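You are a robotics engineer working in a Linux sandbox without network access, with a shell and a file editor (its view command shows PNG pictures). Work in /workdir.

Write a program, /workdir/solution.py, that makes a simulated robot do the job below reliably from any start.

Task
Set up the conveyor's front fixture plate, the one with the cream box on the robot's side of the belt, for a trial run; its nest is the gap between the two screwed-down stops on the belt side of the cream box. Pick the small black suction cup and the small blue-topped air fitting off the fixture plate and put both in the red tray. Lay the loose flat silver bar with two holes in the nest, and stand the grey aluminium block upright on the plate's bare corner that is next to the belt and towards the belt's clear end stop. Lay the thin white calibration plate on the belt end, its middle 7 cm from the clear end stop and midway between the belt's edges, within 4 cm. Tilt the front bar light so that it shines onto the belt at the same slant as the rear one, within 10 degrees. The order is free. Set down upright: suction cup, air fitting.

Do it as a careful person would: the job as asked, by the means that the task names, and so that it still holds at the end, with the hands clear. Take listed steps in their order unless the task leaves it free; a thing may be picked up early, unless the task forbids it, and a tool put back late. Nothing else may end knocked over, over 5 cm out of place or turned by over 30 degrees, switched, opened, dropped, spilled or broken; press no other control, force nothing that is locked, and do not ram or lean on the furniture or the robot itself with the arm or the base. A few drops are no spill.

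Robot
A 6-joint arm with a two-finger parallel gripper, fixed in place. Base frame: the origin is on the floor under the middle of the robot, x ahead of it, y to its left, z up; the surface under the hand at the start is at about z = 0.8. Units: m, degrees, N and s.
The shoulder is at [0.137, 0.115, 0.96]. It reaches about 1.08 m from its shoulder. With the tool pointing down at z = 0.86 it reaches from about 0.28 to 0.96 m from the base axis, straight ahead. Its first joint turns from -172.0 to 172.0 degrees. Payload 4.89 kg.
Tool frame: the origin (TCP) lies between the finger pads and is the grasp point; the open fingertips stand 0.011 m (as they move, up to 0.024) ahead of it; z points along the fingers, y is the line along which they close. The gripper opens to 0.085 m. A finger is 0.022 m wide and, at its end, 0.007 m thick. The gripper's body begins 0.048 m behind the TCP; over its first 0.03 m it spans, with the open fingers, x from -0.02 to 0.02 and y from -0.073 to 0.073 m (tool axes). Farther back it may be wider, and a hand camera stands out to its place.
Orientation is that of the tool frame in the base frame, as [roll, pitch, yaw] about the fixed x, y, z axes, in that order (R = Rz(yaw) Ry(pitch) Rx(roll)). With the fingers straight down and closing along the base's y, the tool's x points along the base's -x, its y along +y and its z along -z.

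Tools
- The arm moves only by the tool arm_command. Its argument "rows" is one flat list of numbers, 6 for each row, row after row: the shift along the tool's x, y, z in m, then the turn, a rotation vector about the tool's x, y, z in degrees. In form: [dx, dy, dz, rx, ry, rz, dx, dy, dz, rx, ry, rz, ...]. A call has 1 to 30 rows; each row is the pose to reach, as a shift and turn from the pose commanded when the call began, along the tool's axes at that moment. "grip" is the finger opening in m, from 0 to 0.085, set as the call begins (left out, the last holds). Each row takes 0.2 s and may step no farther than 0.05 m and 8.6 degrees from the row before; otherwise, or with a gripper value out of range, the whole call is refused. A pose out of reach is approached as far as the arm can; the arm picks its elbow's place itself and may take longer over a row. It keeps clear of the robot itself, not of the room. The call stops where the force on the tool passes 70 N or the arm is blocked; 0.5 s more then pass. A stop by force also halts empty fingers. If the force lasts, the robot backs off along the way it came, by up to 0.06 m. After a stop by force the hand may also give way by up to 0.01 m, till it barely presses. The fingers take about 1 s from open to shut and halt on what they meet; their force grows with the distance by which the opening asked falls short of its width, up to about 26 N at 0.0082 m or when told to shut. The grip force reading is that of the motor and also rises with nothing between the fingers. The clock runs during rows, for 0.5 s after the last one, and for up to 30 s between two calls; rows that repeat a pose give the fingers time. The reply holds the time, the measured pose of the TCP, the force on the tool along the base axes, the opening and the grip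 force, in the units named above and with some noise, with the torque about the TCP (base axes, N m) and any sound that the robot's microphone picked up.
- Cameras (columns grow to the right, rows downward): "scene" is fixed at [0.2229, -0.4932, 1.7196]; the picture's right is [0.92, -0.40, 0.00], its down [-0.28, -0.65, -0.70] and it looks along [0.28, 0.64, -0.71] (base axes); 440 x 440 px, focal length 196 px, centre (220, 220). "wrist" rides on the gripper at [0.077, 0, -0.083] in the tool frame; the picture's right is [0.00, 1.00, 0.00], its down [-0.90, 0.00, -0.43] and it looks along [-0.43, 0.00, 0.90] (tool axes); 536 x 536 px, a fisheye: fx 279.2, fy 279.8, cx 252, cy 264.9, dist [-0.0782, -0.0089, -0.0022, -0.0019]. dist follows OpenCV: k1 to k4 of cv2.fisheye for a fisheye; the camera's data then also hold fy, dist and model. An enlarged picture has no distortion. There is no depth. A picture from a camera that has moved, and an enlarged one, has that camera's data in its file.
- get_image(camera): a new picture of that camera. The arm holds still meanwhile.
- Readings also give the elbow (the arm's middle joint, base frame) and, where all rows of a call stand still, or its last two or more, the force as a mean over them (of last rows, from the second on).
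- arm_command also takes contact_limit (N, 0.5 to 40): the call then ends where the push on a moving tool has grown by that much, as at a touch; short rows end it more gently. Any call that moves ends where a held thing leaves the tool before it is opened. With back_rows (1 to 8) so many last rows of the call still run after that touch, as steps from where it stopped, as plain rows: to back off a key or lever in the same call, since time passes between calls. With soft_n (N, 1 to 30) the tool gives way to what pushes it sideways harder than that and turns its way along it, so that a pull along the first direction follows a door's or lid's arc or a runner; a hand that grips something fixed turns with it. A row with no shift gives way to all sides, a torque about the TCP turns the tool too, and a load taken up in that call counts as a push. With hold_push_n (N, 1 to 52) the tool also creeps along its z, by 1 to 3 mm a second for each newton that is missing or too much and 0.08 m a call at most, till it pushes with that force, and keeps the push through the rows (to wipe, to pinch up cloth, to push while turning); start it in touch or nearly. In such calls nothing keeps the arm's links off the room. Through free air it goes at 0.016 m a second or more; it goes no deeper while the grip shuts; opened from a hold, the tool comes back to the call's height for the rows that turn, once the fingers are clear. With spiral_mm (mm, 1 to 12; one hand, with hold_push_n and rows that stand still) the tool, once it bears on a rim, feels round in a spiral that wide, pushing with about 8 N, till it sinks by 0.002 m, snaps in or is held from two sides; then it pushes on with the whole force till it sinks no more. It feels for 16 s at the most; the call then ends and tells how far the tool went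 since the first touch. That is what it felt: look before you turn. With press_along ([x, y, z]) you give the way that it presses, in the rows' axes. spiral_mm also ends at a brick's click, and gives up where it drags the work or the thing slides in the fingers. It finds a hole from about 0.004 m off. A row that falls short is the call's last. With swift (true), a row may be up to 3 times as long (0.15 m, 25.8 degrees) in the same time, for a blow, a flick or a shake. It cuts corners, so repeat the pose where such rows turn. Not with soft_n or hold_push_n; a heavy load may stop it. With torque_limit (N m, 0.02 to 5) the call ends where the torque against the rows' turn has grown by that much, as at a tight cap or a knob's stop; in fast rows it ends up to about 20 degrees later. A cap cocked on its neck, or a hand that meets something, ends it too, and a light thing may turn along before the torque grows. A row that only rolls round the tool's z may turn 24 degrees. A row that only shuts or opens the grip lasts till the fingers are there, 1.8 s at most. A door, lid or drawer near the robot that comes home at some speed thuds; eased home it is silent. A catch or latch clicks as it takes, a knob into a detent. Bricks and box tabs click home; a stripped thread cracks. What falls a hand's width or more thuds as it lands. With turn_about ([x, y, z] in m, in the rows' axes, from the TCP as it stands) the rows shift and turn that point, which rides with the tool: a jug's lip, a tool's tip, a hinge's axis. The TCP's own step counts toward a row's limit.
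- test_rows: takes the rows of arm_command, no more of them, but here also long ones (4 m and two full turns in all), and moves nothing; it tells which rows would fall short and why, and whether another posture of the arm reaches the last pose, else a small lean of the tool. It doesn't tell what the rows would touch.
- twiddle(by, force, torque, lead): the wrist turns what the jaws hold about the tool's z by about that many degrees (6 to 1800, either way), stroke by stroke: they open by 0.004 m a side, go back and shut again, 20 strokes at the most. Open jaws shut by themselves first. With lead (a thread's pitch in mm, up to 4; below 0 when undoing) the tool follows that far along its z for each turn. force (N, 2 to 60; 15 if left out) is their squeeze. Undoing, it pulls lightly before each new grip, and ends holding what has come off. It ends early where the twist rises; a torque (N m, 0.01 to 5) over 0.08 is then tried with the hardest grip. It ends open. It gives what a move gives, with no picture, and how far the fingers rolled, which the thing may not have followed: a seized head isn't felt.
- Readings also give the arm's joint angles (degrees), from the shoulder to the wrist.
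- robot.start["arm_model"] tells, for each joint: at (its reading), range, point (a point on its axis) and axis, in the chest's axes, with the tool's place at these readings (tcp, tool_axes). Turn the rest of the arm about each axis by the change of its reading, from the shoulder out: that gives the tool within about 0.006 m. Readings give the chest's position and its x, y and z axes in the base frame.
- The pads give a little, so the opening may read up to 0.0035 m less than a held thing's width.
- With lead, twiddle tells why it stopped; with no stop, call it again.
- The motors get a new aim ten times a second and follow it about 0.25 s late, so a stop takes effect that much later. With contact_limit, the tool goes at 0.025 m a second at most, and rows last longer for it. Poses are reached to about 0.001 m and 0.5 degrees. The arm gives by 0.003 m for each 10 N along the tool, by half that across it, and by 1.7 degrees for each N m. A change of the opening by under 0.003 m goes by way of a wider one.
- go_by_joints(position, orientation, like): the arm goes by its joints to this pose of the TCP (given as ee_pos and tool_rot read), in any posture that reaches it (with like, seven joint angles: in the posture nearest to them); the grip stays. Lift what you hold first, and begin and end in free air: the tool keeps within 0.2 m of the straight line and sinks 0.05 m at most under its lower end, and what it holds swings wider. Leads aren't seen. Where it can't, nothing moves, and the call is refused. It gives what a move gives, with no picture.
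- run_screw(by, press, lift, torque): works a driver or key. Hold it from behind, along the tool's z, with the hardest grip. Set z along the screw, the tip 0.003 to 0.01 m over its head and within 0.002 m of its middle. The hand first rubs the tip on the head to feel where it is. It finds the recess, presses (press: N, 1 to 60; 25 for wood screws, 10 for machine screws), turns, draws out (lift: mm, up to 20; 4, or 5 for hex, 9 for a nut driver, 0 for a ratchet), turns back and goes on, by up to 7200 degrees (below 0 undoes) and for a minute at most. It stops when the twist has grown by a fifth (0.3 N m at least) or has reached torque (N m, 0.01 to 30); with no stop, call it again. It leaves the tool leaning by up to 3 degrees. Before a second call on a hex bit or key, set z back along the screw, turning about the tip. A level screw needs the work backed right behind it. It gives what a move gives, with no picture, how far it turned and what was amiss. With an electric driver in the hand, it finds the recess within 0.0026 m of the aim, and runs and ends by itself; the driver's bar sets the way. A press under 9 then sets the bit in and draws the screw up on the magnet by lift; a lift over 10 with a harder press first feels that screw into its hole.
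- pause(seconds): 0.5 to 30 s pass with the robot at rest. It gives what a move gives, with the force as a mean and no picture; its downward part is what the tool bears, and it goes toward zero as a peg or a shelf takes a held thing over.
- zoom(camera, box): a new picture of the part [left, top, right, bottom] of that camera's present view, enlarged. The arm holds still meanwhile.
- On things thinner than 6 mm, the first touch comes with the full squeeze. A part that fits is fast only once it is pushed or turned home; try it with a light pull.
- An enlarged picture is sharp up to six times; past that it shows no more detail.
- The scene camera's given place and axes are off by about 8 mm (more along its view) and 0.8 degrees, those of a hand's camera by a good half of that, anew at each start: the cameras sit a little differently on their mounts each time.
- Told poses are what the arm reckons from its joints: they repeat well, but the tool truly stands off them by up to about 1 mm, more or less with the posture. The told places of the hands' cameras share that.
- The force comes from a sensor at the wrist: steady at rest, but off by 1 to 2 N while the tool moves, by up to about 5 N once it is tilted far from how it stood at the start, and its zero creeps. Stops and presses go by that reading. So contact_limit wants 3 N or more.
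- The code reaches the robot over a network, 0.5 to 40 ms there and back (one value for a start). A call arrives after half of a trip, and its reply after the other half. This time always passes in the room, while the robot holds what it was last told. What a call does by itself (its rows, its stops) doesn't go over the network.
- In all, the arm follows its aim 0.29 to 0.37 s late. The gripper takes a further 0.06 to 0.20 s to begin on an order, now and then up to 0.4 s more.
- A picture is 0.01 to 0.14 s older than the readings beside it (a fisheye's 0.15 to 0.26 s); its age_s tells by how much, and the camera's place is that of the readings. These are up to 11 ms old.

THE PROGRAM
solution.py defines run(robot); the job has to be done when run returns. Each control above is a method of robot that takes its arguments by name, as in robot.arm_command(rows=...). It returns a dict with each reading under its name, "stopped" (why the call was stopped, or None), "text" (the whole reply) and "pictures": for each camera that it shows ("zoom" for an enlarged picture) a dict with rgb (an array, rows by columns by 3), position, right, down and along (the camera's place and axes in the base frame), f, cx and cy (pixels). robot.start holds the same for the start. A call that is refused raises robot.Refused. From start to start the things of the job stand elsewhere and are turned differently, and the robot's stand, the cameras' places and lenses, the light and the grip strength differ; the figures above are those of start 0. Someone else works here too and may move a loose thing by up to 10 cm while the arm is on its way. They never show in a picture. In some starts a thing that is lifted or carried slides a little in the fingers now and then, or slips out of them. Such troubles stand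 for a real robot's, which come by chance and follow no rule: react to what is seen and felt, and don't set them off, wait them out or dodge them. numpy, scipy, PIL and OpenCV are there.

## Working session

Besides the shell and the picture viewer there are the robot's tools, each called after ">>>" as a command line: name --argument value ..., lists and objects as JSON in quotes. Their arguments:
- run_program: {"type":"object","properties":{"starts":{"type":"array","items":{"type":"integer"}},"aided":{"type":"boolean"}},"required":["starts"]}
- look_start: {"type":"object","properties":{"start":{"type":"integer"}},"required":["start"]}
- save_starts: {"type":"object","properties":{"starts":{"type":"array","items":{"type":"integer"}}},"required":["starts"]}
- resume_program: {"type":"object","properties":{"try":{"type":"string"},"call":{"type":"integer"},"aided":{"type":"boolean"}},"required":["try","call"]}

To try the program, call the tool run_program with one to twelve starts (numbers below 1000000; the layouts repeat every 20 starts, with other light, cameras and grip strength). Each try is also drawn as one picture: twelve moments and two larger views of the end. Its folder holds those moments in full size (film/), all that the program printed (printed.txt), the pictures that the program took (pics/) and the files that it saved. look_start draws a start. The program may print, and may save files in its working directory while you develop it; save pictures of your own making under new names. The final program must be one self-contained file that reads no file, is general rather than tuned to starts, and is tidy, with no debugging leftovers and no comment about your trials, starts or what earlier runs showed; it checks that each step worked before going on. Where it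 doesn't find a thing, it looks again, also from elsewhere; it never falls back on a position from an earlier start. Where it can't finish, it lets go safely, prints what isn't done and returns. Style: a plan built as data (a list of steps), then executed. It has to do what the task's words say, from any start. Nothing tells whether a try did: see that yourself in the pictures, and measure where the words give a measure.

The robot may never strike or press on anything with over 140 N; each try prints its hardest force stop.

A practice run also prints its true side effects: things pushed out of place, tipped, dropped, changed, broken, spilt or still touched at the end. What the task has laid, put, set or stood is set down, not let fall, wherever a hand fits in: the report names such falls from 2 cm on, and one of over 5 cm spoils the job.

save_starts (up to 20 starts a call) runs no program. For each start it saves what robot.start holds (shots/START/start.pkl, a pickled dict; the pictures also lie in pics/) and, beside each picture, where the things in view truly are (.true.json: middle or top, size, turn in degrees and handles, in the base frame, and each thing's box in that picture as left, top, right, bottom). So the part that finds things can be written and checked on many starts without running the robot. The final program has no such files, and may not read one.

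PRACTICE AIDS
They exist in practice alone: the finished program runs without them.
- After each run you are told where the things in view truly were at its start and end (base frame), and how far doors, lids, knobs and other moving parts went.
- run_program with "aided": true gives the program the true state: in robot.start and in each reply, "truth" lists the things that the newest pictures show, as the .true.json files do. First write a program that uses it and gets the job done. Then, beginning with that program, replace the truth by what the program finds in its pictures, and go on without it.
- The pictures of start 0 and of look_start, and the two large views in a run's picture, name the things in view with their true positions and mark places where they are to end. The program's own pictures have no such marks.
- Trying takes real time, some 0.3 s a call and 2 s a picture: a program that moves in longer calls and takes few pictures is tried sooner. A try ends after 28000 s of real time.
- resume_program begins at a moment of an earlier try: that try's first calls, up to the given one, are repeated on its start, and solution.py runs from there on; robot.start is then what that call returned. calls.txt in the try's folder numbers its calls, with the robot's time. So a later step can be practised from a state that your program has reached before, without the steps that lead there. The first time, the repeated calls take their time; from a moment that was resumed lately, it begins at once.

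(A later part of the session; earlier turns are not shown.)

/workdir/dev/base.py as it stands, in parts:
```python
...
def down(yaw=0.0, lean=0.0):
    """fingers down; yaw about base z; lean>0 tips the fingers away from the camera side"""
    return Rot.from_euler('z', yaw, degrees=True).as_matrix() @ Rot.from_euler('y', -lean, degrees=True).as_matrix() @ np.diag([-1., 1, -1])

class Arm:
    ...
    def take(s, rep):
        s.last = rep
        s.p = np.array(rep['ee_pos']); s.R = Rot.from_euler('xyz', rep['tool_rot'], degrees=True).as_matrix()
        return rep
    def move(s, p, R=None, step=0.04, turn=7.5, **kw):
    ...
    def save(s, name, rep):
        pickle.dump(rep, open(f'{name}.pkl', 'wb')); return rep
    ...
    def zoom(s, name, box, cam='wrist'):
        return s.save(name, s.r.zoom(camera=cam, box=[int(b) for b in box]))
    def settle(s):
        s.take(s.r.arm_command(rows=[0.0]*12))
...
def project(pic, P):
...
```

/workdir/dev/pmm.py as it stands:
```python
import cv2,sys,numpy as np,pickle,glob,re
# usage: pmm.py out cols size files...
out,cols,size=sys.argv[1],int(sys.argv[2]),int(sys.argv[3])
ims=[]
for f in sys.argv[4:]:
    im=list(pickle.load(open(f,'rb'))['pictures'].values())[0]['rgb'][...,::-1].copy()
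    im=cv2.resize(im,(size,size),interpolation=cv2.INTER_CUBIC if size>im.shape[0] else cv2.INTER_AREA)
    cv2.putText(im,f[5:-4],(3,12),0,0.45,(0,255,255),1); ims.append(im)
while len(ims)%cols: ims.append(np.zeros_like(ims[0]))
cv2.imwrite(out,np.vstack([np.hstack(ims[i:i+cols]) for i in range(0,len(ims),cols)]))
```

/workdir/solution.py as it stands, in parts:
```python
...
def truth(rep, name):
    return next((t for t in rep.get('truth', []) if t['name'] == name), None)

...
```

View /workdir/v/a.png

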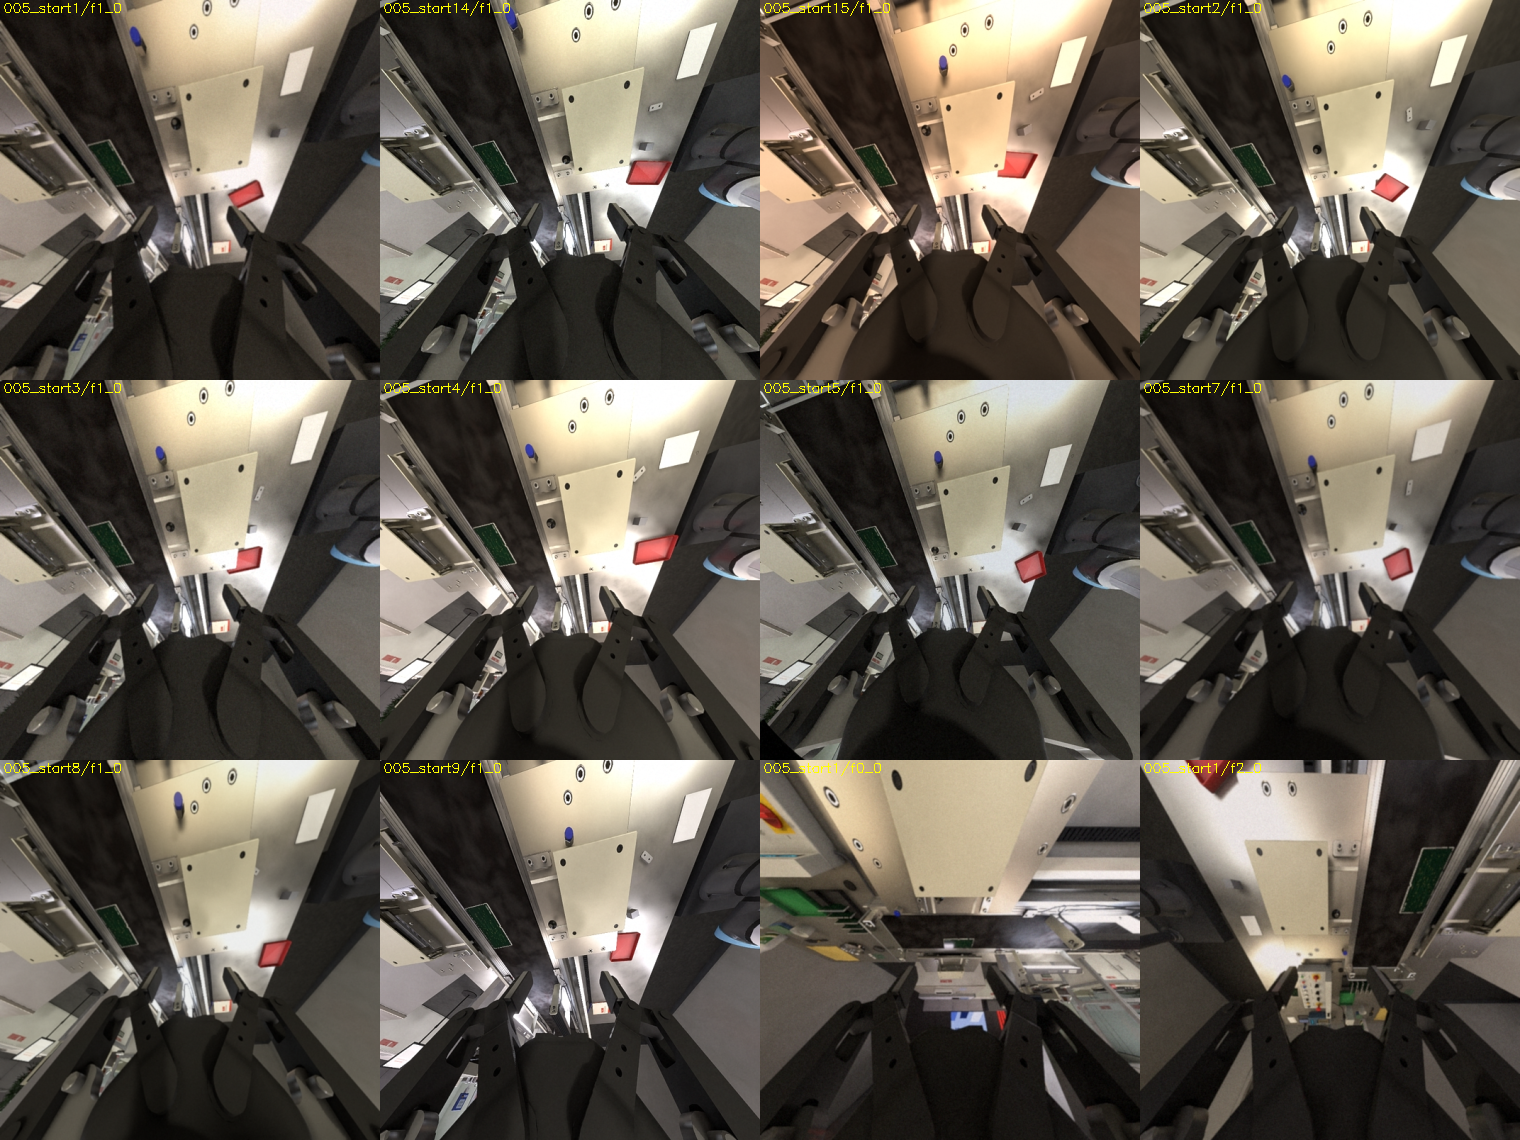

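View /workdir/v/b.png

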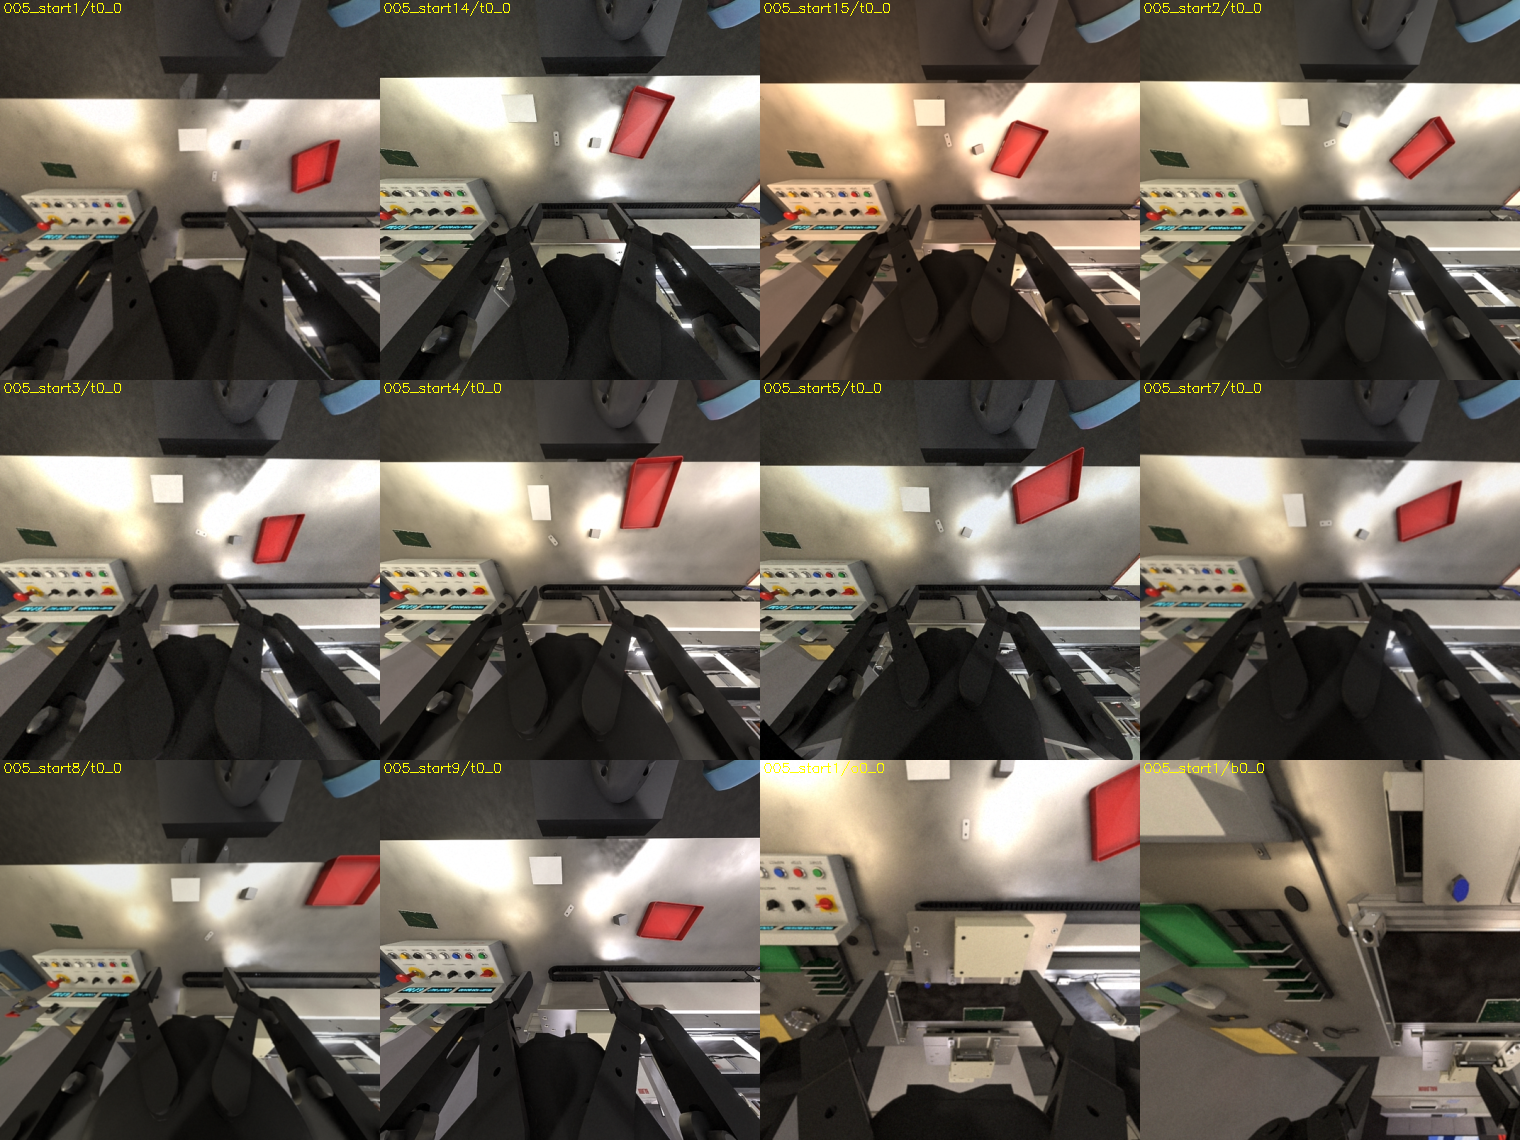

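View /workdir/v/c.png

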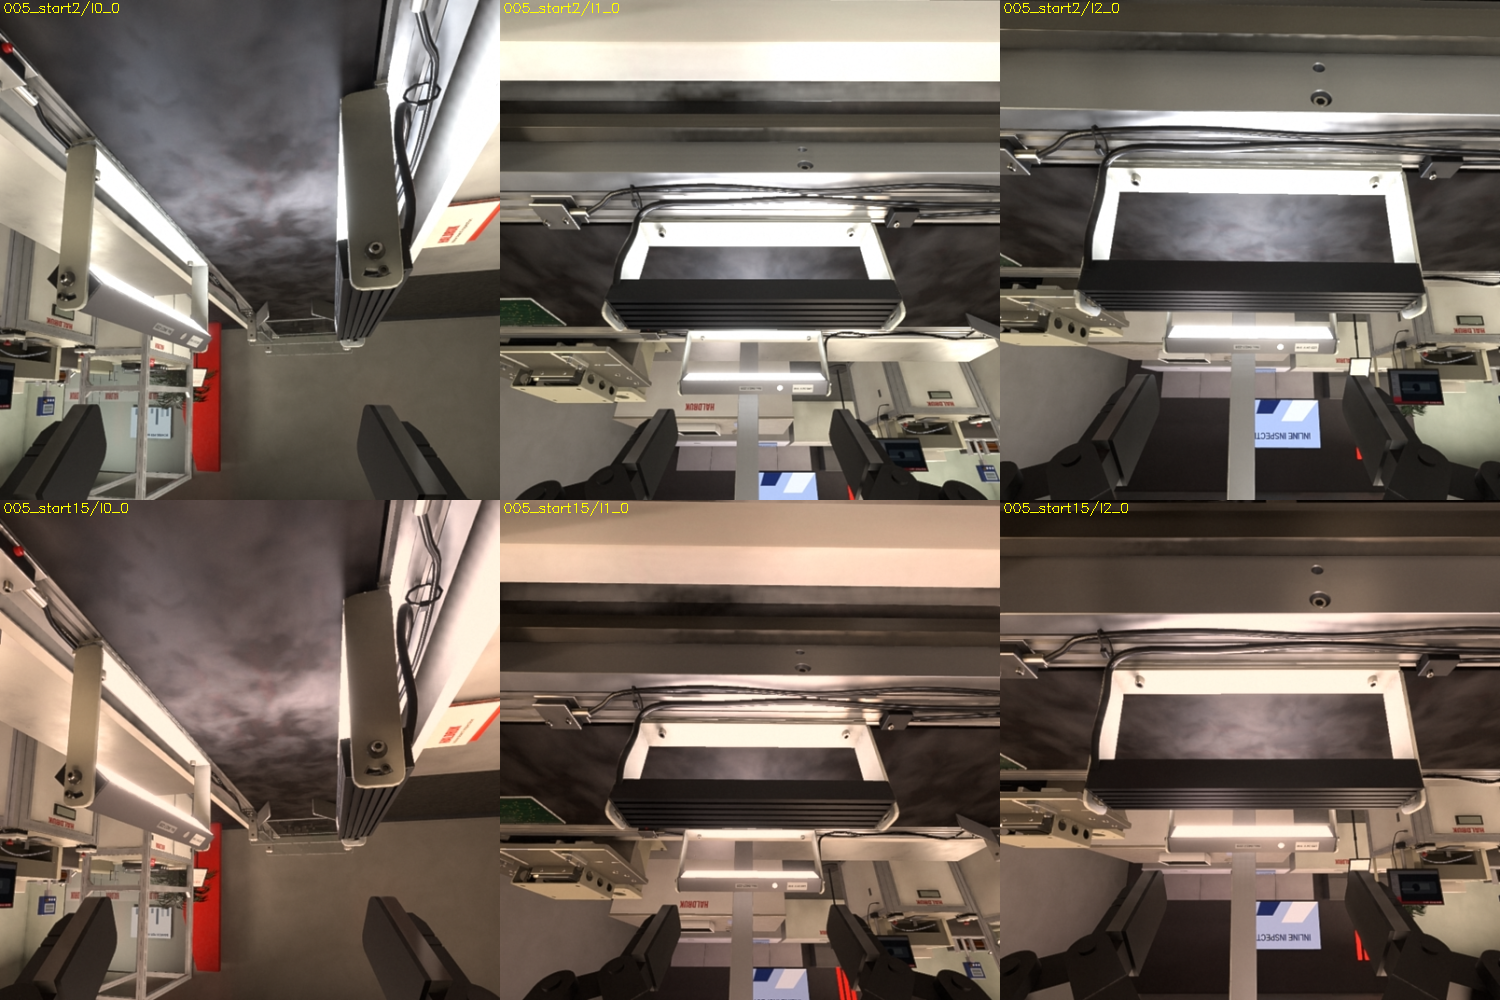

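```bash
cd /workdir
cat dev/base.py > solution.py; cat >> solution.py <<'E'
def run(robot):
    a = Arm(robot)
    sc=robot.start['pictures']['scene']
    P=np.array([0.42,-0.16,1.33])
    d=P-sc['position']; yaw=np.degrees(np.arctan2(d[1],d[0]))-180
    el=np.degrees(np.arctan2(-d[2],np.hypot(d[0],d[1])))
    a.move(P,down(yaw,el)); a.settle()
    for g in (0.085,0.045,0.025):
        a.take(robot.arm_command(rows=[0.0]*30,grip=g)); a.save(f'g{int(g*1000)}_r',a.last)
        u=project(sc,a.p-a.R[:,2]*0.04)
        a.zoom(f'g{int(g*1000)}',[u[0]-45,u[1]-45,u[0]+45,u[1]+45],'scene')
    a.move(P,down(yaw,el)@Rot.from_euler('z',-90,degrees=True).as_matrix()); a.settle(); a.save('side_r',a.last)
    u=project(sc,a.p-a.R[:,2]*0.08)
    a.zoom('side',[u[0]-70,u[1]-70,u[0]+70,u[1]+70],'scene')
    a.move([0.45,-0.11,1.0],down(0,0))
    for g,z in ((0.085,0.818),(0.07,0.823),(0.05,0.828),(0.03,0.83),(0.015,0.83),(0.0,0.83)):
        a.move([0.45,-0.11,0.84],down(0,0),grip=g); a.settle()
        a.move([0.45,-0.11,z],down(0,0)); a.settle()
        f0=a.last['force']
        r=a.move(a.p-[0,0,0.014],step=0.001,contact_limit=3)
        print(g,r['opening'],f0,r['ee_pos'],r['force'],r['gripper_force'])
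        if g==0.085: print(r['text'])
        a.settle(); print('   ',a.last['ee_pos'],a.last['force'])
        a.move(a.p+[0,0,0.002]); print('   ',a.last['ee_pos'],a.last['force'])
    a.move([0.45,-0.11,0.9],down(0,0))
E
```

```text
(no output)
```

>>> run_program --starts '[4]' --aided true

```text
start 4: the program ran to its end; ended at 70 s after 55 calls; force stops 0; side effects: none; picture: runs/006_start4/film.png
truly, at the start (base frame, m): reject tray top [0.294, 0.126, 0.802], turned -178.0 degrees; aluminium sample block middle [0.401, -0.036, 0.823], turned 84.0 degrees; front fixture plate corner top [0.73, -0.212, 1.05], turned -90.0 degrees; front bar light middle [0.806, 0.307, 1.113], turned to 5.0 degrees (shut 0.0, open 75.0); spare stop block middle [0.428, -0.197, 0.804], turned 128.0 degrees; front fixture nest top [0.74, -0.092, 1.052], turned -90.0 degrees; dotted calibration plate middle [0.306, -0.234, 0.802], turned 0.0 degrees; belt end top [0.886, -0.255, 1.017], turned -90.0 degrees; front fixture plate middle [0.69, -0.101, 1.0], slid to 0.0 (shut 0.0, open 0.932)
truly, at the end (base frame, m): reject tray top [0.294, 0.126, 0.802], turned -178.0 degrees; aluminium sample block middle [0.401, -0.036, 0.823], turned 84.0 degrees; front fixture plate corner top [0.73, -0.212, 1.05], turned -90.0 degrees; front bar light middle [0.806, 0.307, 1.113], turned to 5.0 degrees (shut 0.0, open 75.0); spare stop block middle [0.428, -0.197, 0.804], turned 128.0 degrees; front fixture nest top [0.74, -0.092, 1.052], turned -90.0 degrees; dotted calibration plate middle [0.306, -0.234, 0.802], turned 0.0 degrees; belt end top [0.886, -0.255, 1.017], turned -90.0 degrees; front drag chain bend middle [0.662, -0.067, 0.826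], slid to 0.0 (shut 0.0, open 0.468); front fixture plate middle [0.69, -0.101, 1.0], slid to 0.0 (shut 0.0, open 0.932); reject tray middle [0.294, 0.126, 0.814], turned -178.0 degrees; belt start button middle [0.55, -0.515, 0.877], slid to -0.0 (shut 0.0, open 0.003)
truly, parts that move: front bar light turns from 0 (shut) to 75 (open) degrees: 5 at the start, 5 to 5 on the way, 5 at the end; front fixture plate slides from 0 (shut) to 932 (open) mm: 0 at the start, 0 to 0 on the way, 0 at the end; front drag chain bend slides from 0 (shut) to 468 (open) mm: 0 at the start, 0 to 0 on the way, 0 at the end; belt start button slides from 0 (shut) to 3 (open) mm: -0 at the start, -0 to -0 on the way, -0 at the end
ow 10: the force on the tool changed by as much as was asked; the commanded pose now lies on the row's line, as far along as the tool got
0.085 0.0853 [-0.3, -0.2, 0.2] [0.4499, -0.1099, 0.8111] [-0.4, -0.2, 0.5] 0.7
time: 24.3
ee_pos: [0.4499, -0.1099, 0.8111]
tool_rot: [-179.8, 0.2, -179.7]
force: [-0.4, -0.2, 0.5]
torque: [0.03, -0.1, 0.04]
opening: 0.0853
gripper_force: 0.7
joint angles: [-35.0, 8.9, 0.0, 137.7, 146.9, 90.1, -35.3]
elbow: [0.118, -0.032, 1.3802]
joints allow a turn about the tool's z of: [210.0, -140.0]
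chest position: [0.0, 0.0002, 0.9602]
chest axes: [[1.0, 0.0, 0.0], [0.0, 1.0, 0.0], [0.0, 0.0, 1.0]]
stopped in row 10: the force on the tool changed by as much as was asked; the commanded pose now lies on the row's line, as far along as the tool got
    [0.4499, -0.1099, 0.8111] [-0.3, -0.1, 0.6]
    [0.4501, -0.1099, 0.8132] [-0.5, 0.3, -0.2]
STOPPED stopped in row 10: the force on the tool changed by as much as was asked; the commanded pose now lies on the row's line, as far along as the tool got
0.07 0.0705 [-0.1, 0.3, 0.3] [0.4504, -0.1098, 0.8164] [-0.1, 0.3, 0.3] 0.0
    [0.4505, -0.1099, 0.8164] [-0.2, 0.4, 0.3]
    [0.4505, -0.1099, 0.8184] [-0.2, 0.3, -0.1]
STOPPED stopped in row 10: the force on the tool changed by as much as was asked; the commanded pose now lies on the row's line, as far along as the tool got
0.05 0.0505 [-0.1, -0.1, 0.2] [0.4507, -0.1102, 0.821] [0.0, -0.1, 0.5] 0.0
    [0.4507, -0.1102, 0.821] [-0.2, 0.0, 0.1]
    [0.4507, -0.11, 0.8232] [-0.3, 0.0, 0.3]
STOPPED stopped in row 9: the force on the tool changed by as much as was asked; the commanded pose now lies on the row's line, as far along as the tool got
0.03 0.0304 [-0.2, 0.1, 0.1] [0.45, -0.11, 0.8235] [-0.1, -0.1, 0.5] 0.1
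    [0.45, -0.11, 0.8235] [-0.2, -0.2, 0.5]
    [0.45, -0.1101, 0.8258] [-0.4, 0.1, 0.0]
STOPPED stopped in row 8: the force on the tool changed by as much as was asked; the commanded pose now lies on the row's line, as far along as the tool got
0.015 0.0151 [-0.5, 0.2, 0.2] [0.4503, -0.1101, 0.8242] [-0.2, 0.1, 0.2] 0.0
    [0.4503, -0.1101, 0.8242] [-0.3, 0.1, 0.4]
    [0.4501, -0.1102, 0.8265] [-0.2, 0.3, 0.4]
STOPPED stopped in row 8: the force on the tool changed by as much as was asked; the commanded pose now lies on the row's line, as far along as the tool got
0.0 0.0 [0.0, 0.1, 0.3] [0.4503, -0.1097, 0.824] [-0.2, -0.2, 0.2] 17.8
    [0.4503, -0.1097, 0.824] [-0.2, 0.0, 0.5]
    [0.4503, -0.1099, 0.8263] [0.0, 0.1, 0.0]
```

```bash
cd /workdir
cat > /tmp/g2.py <<'E'
import sys; sys.path.insert(0,'dev')
from base import *
d='runs/006_start4'
L=lambda n: pickle.load(open(f'{d}/{n}.pkl','rb'))
ims=[]
for n,ax,h,z0 in (('g85',1,0.085,-0.12),('g45',1,0.085,-0.12),('g25',1,0.085,-0.12),('side',0,0.136,-0.216)):
    r=L(n+'_r'); p=L(n)['pictures']['zoom']; R=Rot.from_euler('xyz',r['tool_rot'],degrees=True).as_matrix()
    res=h/250; a=(np.arange(500)-250)*res; z=z0+np.arange(470)*res
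    G=np.array(r['ee_pos'])+a[None,:,None]*R[:,ax]+z[:,None,None]*R[:,2]
    uv=(project(p,G)-.5).astype(np.float32); im=cv2.remap(p['rgb'],uv[...,0],uv[...,1],cv2.INTER_CUBIC)[...,::-1]
    im=(255*(im/255.)**0.6).astype(np.uint8).copy()
    for i in range(-13,14):
        for j in range(-22,5):
            cv2.circle(im,(int(250+i*.01/res),int((j*.01-z0)/res)),2 if i%5==0 and j%5==0 else 1,(0,255,0) if i==0 or j==0 else (0,0,255),-1)
    ims.append(im)
cv2.imwrite('v/a.png',np.vstack([np.hstack(ims[:2]),np.hstack(ims[2:])]))
E
python3 /tmp/g2.py
```

```text
(no output)
```

View /workdir/v/a.png

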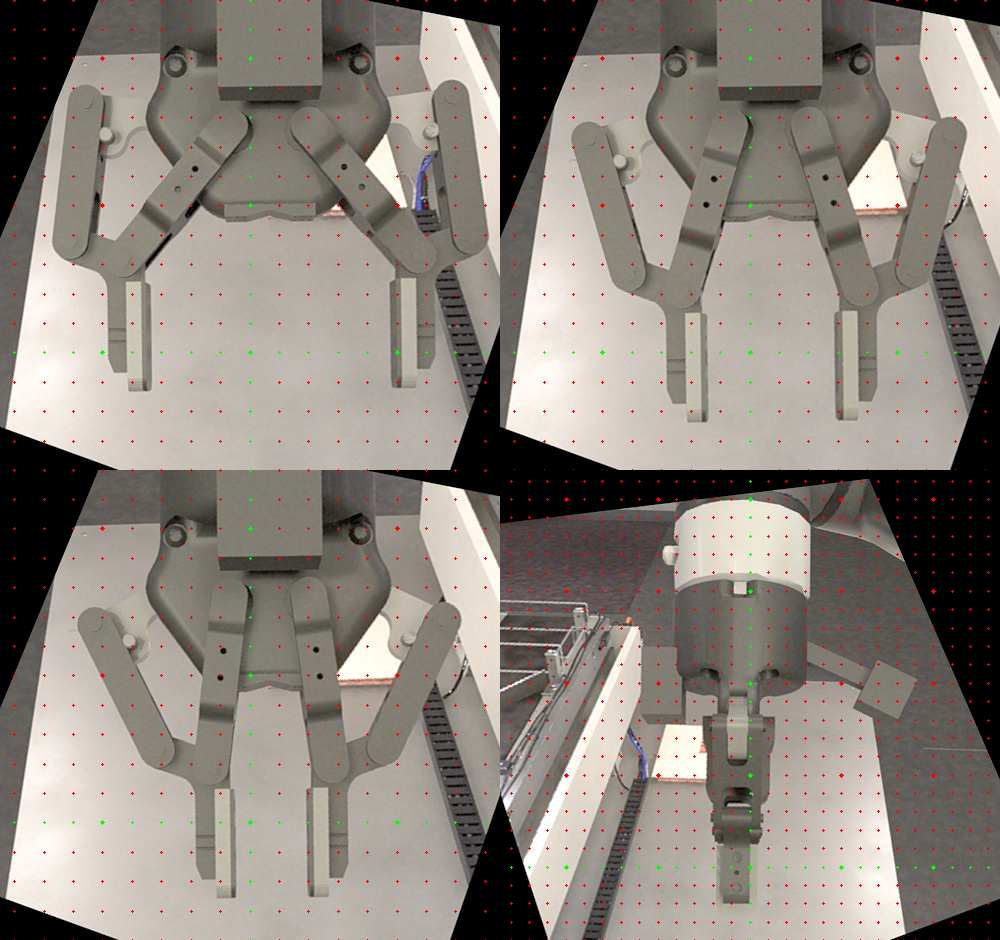

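```bash
cd /workdir
mkdir -p src && cat > src/10_geometry.py <<'E'
import itertools
from dataclasses import dataclass, field

import cv2
import numpy as np
from scipy import ndimage
from scipy.optimize import least_squares, minimize
from scipy.spatial.transform import Rotation

# ---------------------------------------------------------------- geometry

X, Y, UP = np.eye(3)
FINGERS_DOWN = np.diag([-1.0, 1.0, -1.0])


class Setback(Exception):
    """Something went otherwise than planned; the step may be tried again."""


def turn(axis, degrees):
    return Rotation.from_rotvec(np.asarray(axis) * degrees, degrees=True).as_matrix()


def attitude(yaw=0.0, lean=0.0):
    """Tool axes: fingers down, leaning away from the hand camera, turned about the vertical."""
    return turn(UP, yaw) @ turn(Y, -lean) @ FINGERS_DOWN


def heading(vector):
    return float(np.degrees(np.arctan2(vector[1], vector[0])))


def wrap(degrees, period=360.0):
    return (degrees + period / 2) % period - period / 2


def unit(vectors):
    return vectors / (np.linalg.norm(vectors, axis=-1, keepdims=True) + 1e-12)


def at_height(point, z):
    return np.array([point[0], point[1], z])


def level_distance(a, b):
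    return float(np.hypot(a[0] - b[0], a[1] - b[1]))


@dataclass
class Pose:
    position: np.ndarray
    axes: np.ndarray = field(default_factory=lambda: np.eye(3))

    def outer(self, points):
        """Points of this frame, in the frame around it."""
        return self.position + np.asarray(points, float) @ self.axes.T

    def inner(self, points):
        """Points of the frame around it, in this frame."""
        return (np.asarray(points, float) - self.position) @ self.axes

    def __matmul__(self, other):
        return Pose(self.outer(other.position), self.axes @ other.axes)

    def inverse(self):
        return Pose(self.inner(np.zeros(3)), self.axes.T)

    def shifted(self, shift):
        return Pose(self.position + shift, self.axes)

    def turned(self, rotation, about):
        return Pose(about + rotation @ (self.position - about), rotation @ self.axes)

    @property
    def yaw(self):
        return heading(self.axes[:, 0])


@dataclass
class Box:
    frame: Pose
    low: tuple
    high: tuple

    def distance(self, points):
        """Distance of each point from the box, below 0 inside it."""
        local = self.frame.inner(points)
        beyond = np.maximum(np.array(self.low) - local, local - np.array(self.high))
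        return np.linalg.norm(np.maximum(beyond, 0), axis=-1) + np.minimum(beyond.max(axis=-1), 0)


E
cat > src/20_arm.py <<'E'
# ---------------------------------------------------------------- the arm

FULL_OPENING = 0.085
MAX_ROWS = 30
ELBOW, LEAST_ELBOW_BEND = 2, 14.0


def tip_reach(opening):
    """How far the fingertips stand ahead of the TCP; they swing forward as they shut."""
    return float(np.interp(opening, [0.0, 0.015, 0.03, 0.05, 0.07, 0.085],
                           [0.024, 0.0242, 0.0235, 0.021, 0.0165, 0.0112]))


def tilt_and_yaw(axes):
    """Tool axes as a level rotation vector and a yaw, which blend without winding up the wrist."""
    normal = np.cross(-UP, axes[:, 2])
    tilt = unit(normal) * np.degrees(np.arctan2(np.linalg.norm(normal), -axes[2, 2]))
    return np.array([tilt[0], tilt[1], heading(-(turn(tilt, -1.0) @ axes)[:, 0])])


def line(start, end, step, swing=7.0, eased=True):
    """Poses along the straight way, at most step metres and swing degrees apart."""
    first, last = tilt_and_yaw(start.axes), tilt_and_yaw(end.axes)
    sweep = np.hypot(*(last - first)[:2]) + abs(last[2] - first[2])
    length = max(np.linalg.norm(end.position - start.position) / step, sweep / swing)
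    speeds = np.ones(max(1, int(np.ceil(length))))
    if eased:
        speeds = np.r_[0.25, 0.6, speeds[1:], 0.6, 0.25]
    poses = []
    for share in np.cumsum(speeds) / speeds.sum():
        blend = first + share * (last - first)
        poses.append(Pose(start.position + share * (end.position - start.position),
                          turn(at_height(blend, 0.0), 1.0) @ attitude(blend[2])))
    return poses


class Kinematics:
    """The arm's joint chain, to tell which poses it reaches."""

    def __init__(self, start):
        model = start["arm_model"]
        chest = Pose(np.array(start["chest position"]), np.array(start["chest axes"]).T)
        used = np.linalg.norm(model["axis"], axis=1) > 0.5
        self.home = np.array(model["at"])[used]
        self.limits = np.array(model["range"])[used] + [6.0, -6.0]
        self.limits[ELBOW, 0] = LEAST_ELBOW_BEND
        self.points = chest.outer(np.array(model["point"])[used])
        self.axes = unit(np.array(model["axis"])[used] @ chest.axes.T)
        self.tool = chest @ Pose(np.array(model["tcp"]), np.array(model["tool_axes"]).T)

    def forward(self, angles):
        turns = Rotation.from_rotvec(self.axes * (angles - self.home)[:, None], degrees=True)
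        chain, points, axes = Pose(np.zeros(3)), [], []
        for rotation, point, axis in zip(turns.as_matrix(), self.points, self.axes):
            points.append(chain.outer(point))
            axes.append(chain.axes @ axis)
            chain = chain @ Pose(point - rotation @ point, rotation)
        return chain @ self.tool, np.array(points), np.array(axes)

    def reaches(self, pose):
        angles = self.home.copy()
        swing = heading(pose.position - self.points[0]) - heading(self.tool.position - self.points[0])
        angles[0] += swing
        angles[-1] += swing - tilt_and_yaw(pose.axes)[2] + tilt_and_yaw(self.tool.axes)[2]
        for _ in range(40):
            angles = np.clip(angles, *self.limits.T)
            tool, points, axes = self.forward(angles)
            twist = Rotation.from_matrix(pose.axes @ tool.axes.T).as_rotvec()
            error = np.r_[pose.position - tool.position, 0.3 * twist]
            if np.linalg.norm(error) < 0.0005:
                return True
            jacobian = np.vstack([np.cross(axes, tool.position - points).T, 0.3 * axes.T])
            change = np.degrees(np.linalg.solve(jacobian.T @ jacobian + 1e-5 * np.eye(6), jacobian.T @ error))
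            angles = angles + change * min(1.0, 15.0 / np.abs(change).max())
        return False


class Arm:
    def __init__(self, robot):
        self.robot = robot
        self.reaches = Kinematics(robot.start).reaches
        self.note(robot.start)

    def note(self, reply):
        axes = Rotation.from_euler("xyz", reply["tool_rot"], degrees=True).as_matrix()
        self.pose = Pose(np.array(reply["ee_pos"], float), axes)
        self.opening = reply["opening"]
        return reply

    def follow(self, poses, **options):
        """Run through the poses; tells whether a touch ended the move."""
        for first in range(0, len(poses), MAX_ROWS):
            rows = []
            for pose in poses[first:first + MAX_ROWS]:
                step = self.pose.inverse() @ pose
                rows += [*step.position, *Rotation.from_matrix(step.axes).as_rotvec(degrees=True)]
            reply = self.note(self.robot.arm_command(rows=[float(value) for value in rows], **options))
            if reply["stopped"] and "as much as was asked" in reply["stopped"]:
                return True
            if reply["stopped"]:
                raise Setback(reply["stopped"])
            if "out of reach" in reply["text"]:
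                raise Setback("the arm fell short of a pose")
        return False

    def move(self, *targets, step=0.04, swing=7.0, **options):
        """Go by straight lines through the targets and come to rest."""
        poses = []
        for start, end in zip((self.pose,) + targets, targets):
            poses += line(start, end, step, swing)
        self.follow(poses + poses[-1:], **options)

    def feel(self, target, step=0.0015, force=3.0):
        """Creep towards the target; tells whether the tool touched something on the way."""
        return self.follow(line(self.pose, target, step, eased=False), contact_limit=force)

    def grip(self, opening):
        rows = 3 + int(np.ceil(abs(opening - self.opening) / 0.015))
        self.note(self.robot.arm_command(rows=[0.0] * 6 * rows, grip=float(opening)))


E
cat > src/30_camera.py <<'E'
# ---------------------------------------------------------------- the hand camera

FREE_VIEW = 30.0  # degrees from the tool's z at which the fingers begin to hide the view


class Picture:
    """A picture with its camera, set right by the known error of the camera's mount."""

    def __init__(self, data, mount, error):
        self.data = data
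        self.rgb = np.asarray(data["rgb"], np.float32)
        self.told = Pose(np.array(data["position"], float), np.c_[data["right"], data["down"], data["along"]])
        self.tool = self.told @ mount.inverse()
        self.correct(error)

    def correct(self, error):
        self.camera = self.told @ Pose(error[:3], turn(error[3:], 1.0))

    def project(self, points):
        x, y, z = np.moveaxis(self.camera.inner(points), -1, 0)
        if self.data.get("model") == "fisheye":
            radius = np.hypot(x, y) + 1e-12
            angle = np.minimum(np.arctan2(radius, z), 1.4)
            gain = angle * np.polyval([*self.data["dist"][::-1], 1.0], angle ** 2) / radius
        else:
            gain = 1.0 / np.maximum(z, 1e-3)
        return np.stack([self.data["f"] * x * gain + self.data["cx"],
                         self.data.get("fy", self.data["f"]) * y * gain + self.data["cy"]], axis=-1)

    def shows(self, points):
        """Which points lie inside the picture and clear of the gripper."""
        pixels = self.project(points)
        rays = unit(np.asarray(points) - self.camera.position)
        aside = np.degrees(np.arctan2(-rays @ self.tool.axes[:, 0], rays @ self.tool.axes[:, 2]))
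        inside = ((pixels > 1) & (pixels < np.array(self.rgb.shape[1::-1]) - 1)).all(axis=-1)
        return inside & (aside < FREE_VIEW) & (rays @ self.camera.axes[:, 2] > 0.5)

    def colours(self, points):
        pixels = (self.project(points) - 0.5).astype(np.float32)
        table = pixels.reshape(-1, pixels.shape[-2], 2)
        colours = cv2.remap(self.rgb, table, None, cv2.INTER_LINEAR, borderMode=cv2.BORDER_REPLICATE)
        return colours.reshape(*pixels.shape[:-1], 3)


class TopView:
    """A picture redrawn on a level square about a point: rows run along x, columns along y."""

    def __init__(self, picture, centre, half, pixel):
        ticks = np.arange(-round(half / pixel), round(half / pixel) + 1) * pixel
        self.pixel = pixel
        self.points = centre + ticks[:, None, None] * X + ticks[None, :, None] * Y
        self.rgb = picture.colours(self.points)
        self.seen = picture.shows(self.points)

    def point(self, row, column):
        return self.points[0, 0] + self.pixel * np.array([row, column, 0.0])

    def disc(self, diameter):
        size = int(diameter / self.pixel) | 1
        return cv2.getStructuringElement(cv2.MORPH_ELLIPSE, (size, size))

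    def patches(self, mask):
        """Middle, area and outline (level coordinates) of each patch of a mask."""
        outlines = cv2.findContours((mask & self.seen).astype(np.uint8), cv2.RETR_EXTERNAL, cv2.CHAIN_APPROX_NONE)[0]
        for outline in outlines:
            moments = cv2.moments(outline)
            if moments["m00"] > 0:
                middle = self.point(moments["m01"] / moments["m00"], moments["m10"] / moments["m00"])
                area = (moments["m00"] + len(outline) / 2) * self.pixel ** 2
                yield middle, area, self.points[outline[:, 0, 1], outline[:, 0, 0], :2]


class Camera:
    def __init__(self, robot, arm):
        self.robot, self.arm = robot, arm
        self.lens = robot.start["pictures"]["wrist"]
        self.error = np.zeros(6)
        self.mount = arm.pose.inverse() @ Picture(self.lens, Pose(np.zeros(3)), self.error).told

    def stand(self, target, distance, axes, aside=0.0):
        """The tool pose from which the target shows so many degrees from the tool's z, towards the fingers."""
        ray = axes @ turn(Y, -aside) @ UP
        return Pose(target - distance * ray - axes @ self.mount.position, axes)

    def wide(self):
        return Picture(self.robot.get_image(camera="wrist")["pictures"]["wrist"], self.mount, self.error)

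    def close_up(self, centre, radius):
        """An enlarged picture of a ball about a point."""
        view = Picture(self.lens, self.mount, self.error)
        view.told = self.arm.pose @ self.mount
        view.correct(self.error)
        size = min(view.rgb.shape[:2])
        half = self.lens["f"] * radius / np.linalg.norm(centre - view.camera.position)
        half = int(np.clip(half, size / 12, size / 4))
        column, row = np.clip(view.project(centre), half, size - half).astype(int).tolist()
        reply = self.robot.zoom(camera="wrist", box=[column - half, row - half, column + half, row + half])
        return Picture(reply["pictures"]["zoom"], self.mount, self.error)


E
cat > src/40_station.py <<'E'
# ---------------------------------------------------------------- the station
# Its frame: the origin in the nest's middle on the fixture plate, x towards the belt,
# y along the belt towards the lights.

LID_TOP = 0.041
LID_SCREWS = np.array([[-0.1187, -0.0547, LID_TOP], [-0.1227, 0.0546, LID_TOP],
                       [-0.0388, -0.0547, LID_TOP], [-0.0388, 0.0546, LID_TOP]])


def find_lid_screws(picture, centre, half, pixel):
    """The four black screws of the cream box, where their rays meet the level of the centre."""
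    view = TopView(picture, centre, half, pixel)
    grey = cv2.GaussianBlur(view.rgb.mean(axis=2), (0, 0), 1.0)
    ground = cv2.morphologyEx(grey, cv2.MORPH_CLOSE, view.disc(0.014))
    spots = []
    for middle, area, outline in view.patches(grey < 0.68 * ground):
        radius = np.sqrt(area / np.pi)
        if 0.0018 < radius < 0.005 and np.linalg.norm(outline - middle[:2], axis=1).max() < 1.4 * radius:
            spots.append(complex(*middle[:2]))
    spots = np.array(spots)
    pattern = LID_SCREWS[:, 0] + 1j * LID_SCREWS[:, 1]
    matches = []
    for first, last in itertools.permutations(spots, 2):
        factor = (last - first) / (pattern[-1] - pattern[0])
        if 0.75 < abs(factor) < 1.3 and factor.real > 0:
            misses = np.abs(first + factor * (pattern - pattern[0])[:, None] - spots)
            if misses.min(axis=1).max() < 0.0025:
                matches.append(spots[misses.argmin(axis=1)])
    for match in sorted(matches, key=lambda screws: abs(screws.mean())):
        screws = np.c_[match.real, match.imag, np.full(4, centre[2])]
        shares = np.linspace(0.15, 0.85, 8)[:, None, None]
        lid = picture.colours(screws + shares * (screws.mean(axis=0) - screws)).mean(axis=-1)
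        if lid.min() > max(60.0, 0.75 * lid.max()):
            return screws
    return None


def fit_station(sightings):
    """The station's frame and the error of the camera's mount, from (picture, lid screws) pairs."""
    pixels = [picture.project(screws) for picture, screws in sightings]
    screws = sightings[-1][1]
    yaw = heading(screws[2] - screws[0])

    def misses(values):
        points = Pose(values[:3], turn(UP, values[3])).outer(LID_SCREWS)
        offsets = values[10:].reshape(-1, 3)
        terms = [values[4:7] / 0.005, values[7:10] / 0.5, offsets.ravel() / 0.0003]
        for (picture, _), seen, offset in zip(sightings, pixels, offsets):
            picture.correct(values[4:10])
            terms.append((picture.project(points + offset) - seen).ravel() / 0.3)
        return np.concatenate(terms)

    guess = np.r_[screws[0] - turn(UP, yaw) @ LID_SCREWS[0], yaw, np.zeros(6 + 3 * len(sightings))]
    fit = least_squares(misses, guess, x_scale="jac", loss="soft_l1", f_scale=2.0)
    return Pose(fit.x[:3], turn(UP, fit.x[3])), fit.x[4:10]


E
cat > dev/harness.py <<'E'


# ======== dev harness
import pickle as _pk, time as _time
class _Rec:
    def __init__(s, robot):
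        s._r = robot; s.start = robot.start; s.Refused = robot.Refused; s.log = [('start', {}, robot.start, '')]; s.truth = {}; s._t(robot.start); s.tag = ''
    def _t(s, rep):
        for t in rep.get('truth', []):
            s.truth[t['name']] = {**s.truth.get(t['name'], {}), **t}
    def __getattr__(s, name):
        def call(**kw):
            import sys
            f = sys._getframe(1); names = []
            while f and len(names) < 7: names.append(f.f_code.co_name); f = f.f_back
            rep = getattr(s._r, name)(**kw); s._t(rep)
            s.log.append((name, kw, rep, s.tag or '<'.join(names)))
            if rep.get('stopped') and 'as much as was asked' not in rep['stopped']: print('#', len(s.log) - 1, 'STOP', rep['stopped'], rep.get('ee_pos'), rep.get('opening'))
            for l in rep['text'].split('\n'):
                if any(w in l for w in ('sound', 'heard', 'thud', 'out of reach', 'short')): print('#', len(s.log) - 1, l)
            return rep
        return call
_run = run
def run(robot):
    global REC
    REC = _Rec(robot); t0 = _time.process_time()
    try:
        _run(REC)
    finally:
        print('# cpu', round(_time.process_time() - t0, 1), 'pictures', sum(1 for l in REC.log if l[0] in ('zoom', 'get_image')))
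        _pk.dump(REC.log, open('log.pkl', 'wb'))
E
cat > /tmp/main.py <<'E'
def run(robot):
    arm = Arm(robot); cam = Camera(robot, arm)
    robot.tag='over'
    arm.move(Pose(np.array([0.62,-0.05,1.29]), attitude(0,5)))
    pic = cam.wide(); sc = find_lid_screws(pic, np.array([0.62,-0.05,1.09]), 0.3, 0.0008)
    st, _ = fit_station([(pic, sc)]); print('rough', st.position, st.yaw)
    S=[]; robot.tag='cal'
    for yaw, lean, d in ((0,0,0.2),(-90,30,0.22),(0,35,0.22),(90,30,0.22),(90,0,0.19)):
        c = st.outer(LID_SCREWS.mean(0)); p = cam.stand(c, d, attitude(st.yaw+yaw, lean), 8); print(p.position, arm.reaches(p))
        arm.move(p); pic = cam.close_up(c, 0.075); sc = find_lid_screws(pic, c, 0.09, 0.00025)
        if sc is None: print('none'); continue
        S.append((pic, sc))
    st, cam.error = fit_station(S); print('fine', st.position.round(4), round(st.yaw,2), cam.error.round(4))
    o = np.array(robot.truth['belt end']['top']) - [0.886,-0.205,1.017]; print('ERR', (st.position - o - [0.74,-0.042,1.05]).round(4))
    def view(tag, p, d, yaw, lean, aside, rads, wide=False):
        robot.tag=tag; c=st.outer(p); q=cam.stand(c,d,attitude(yaw,lean),aside); print(tag,q.position.round(3),arm.reaches(q))
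        if not arm.reaches(q): return
        arm.move(q)
        if wide: cam.wide()
        for r in rads: cam.close_up(*((st.outer(r[0]),r[1]) if type(r) is tuple else (c,r)))
    view('rear0',[0.244,0.398,0.063],0.33,0,45,12,[0.1,([0.066,0.398,0.063],0.1)])
    view('rear1',[0.244,0.398,0.063],0.38,0,52,20,[0.1,([0.066,0.398,0.063],0.1)])
    arm.move(Pose(st.outer([0.0,0.25,0.2]),attitude(30,45)))
    view('end',[0.155,0.31,0.063],0.27,80,50,15,[([0.066,0.31,0.063],0.05),([0.244,0.31,0.063],0.05)])
    arm.move(Pose(st.outer([0.0,0.05,0.17]),attitude(20,30)))
    view('belt0',[0.146,-0.19,-0.033],0.28,0,25,5,[0.12],True)
    view('belt1',[0.146,-0.21,-0.033],0.28,-60,30,10,[0.12],True)
E
cat src/*.py /tmp/main.py dev/harness.py > solution.py
```

```text
(no output)
```

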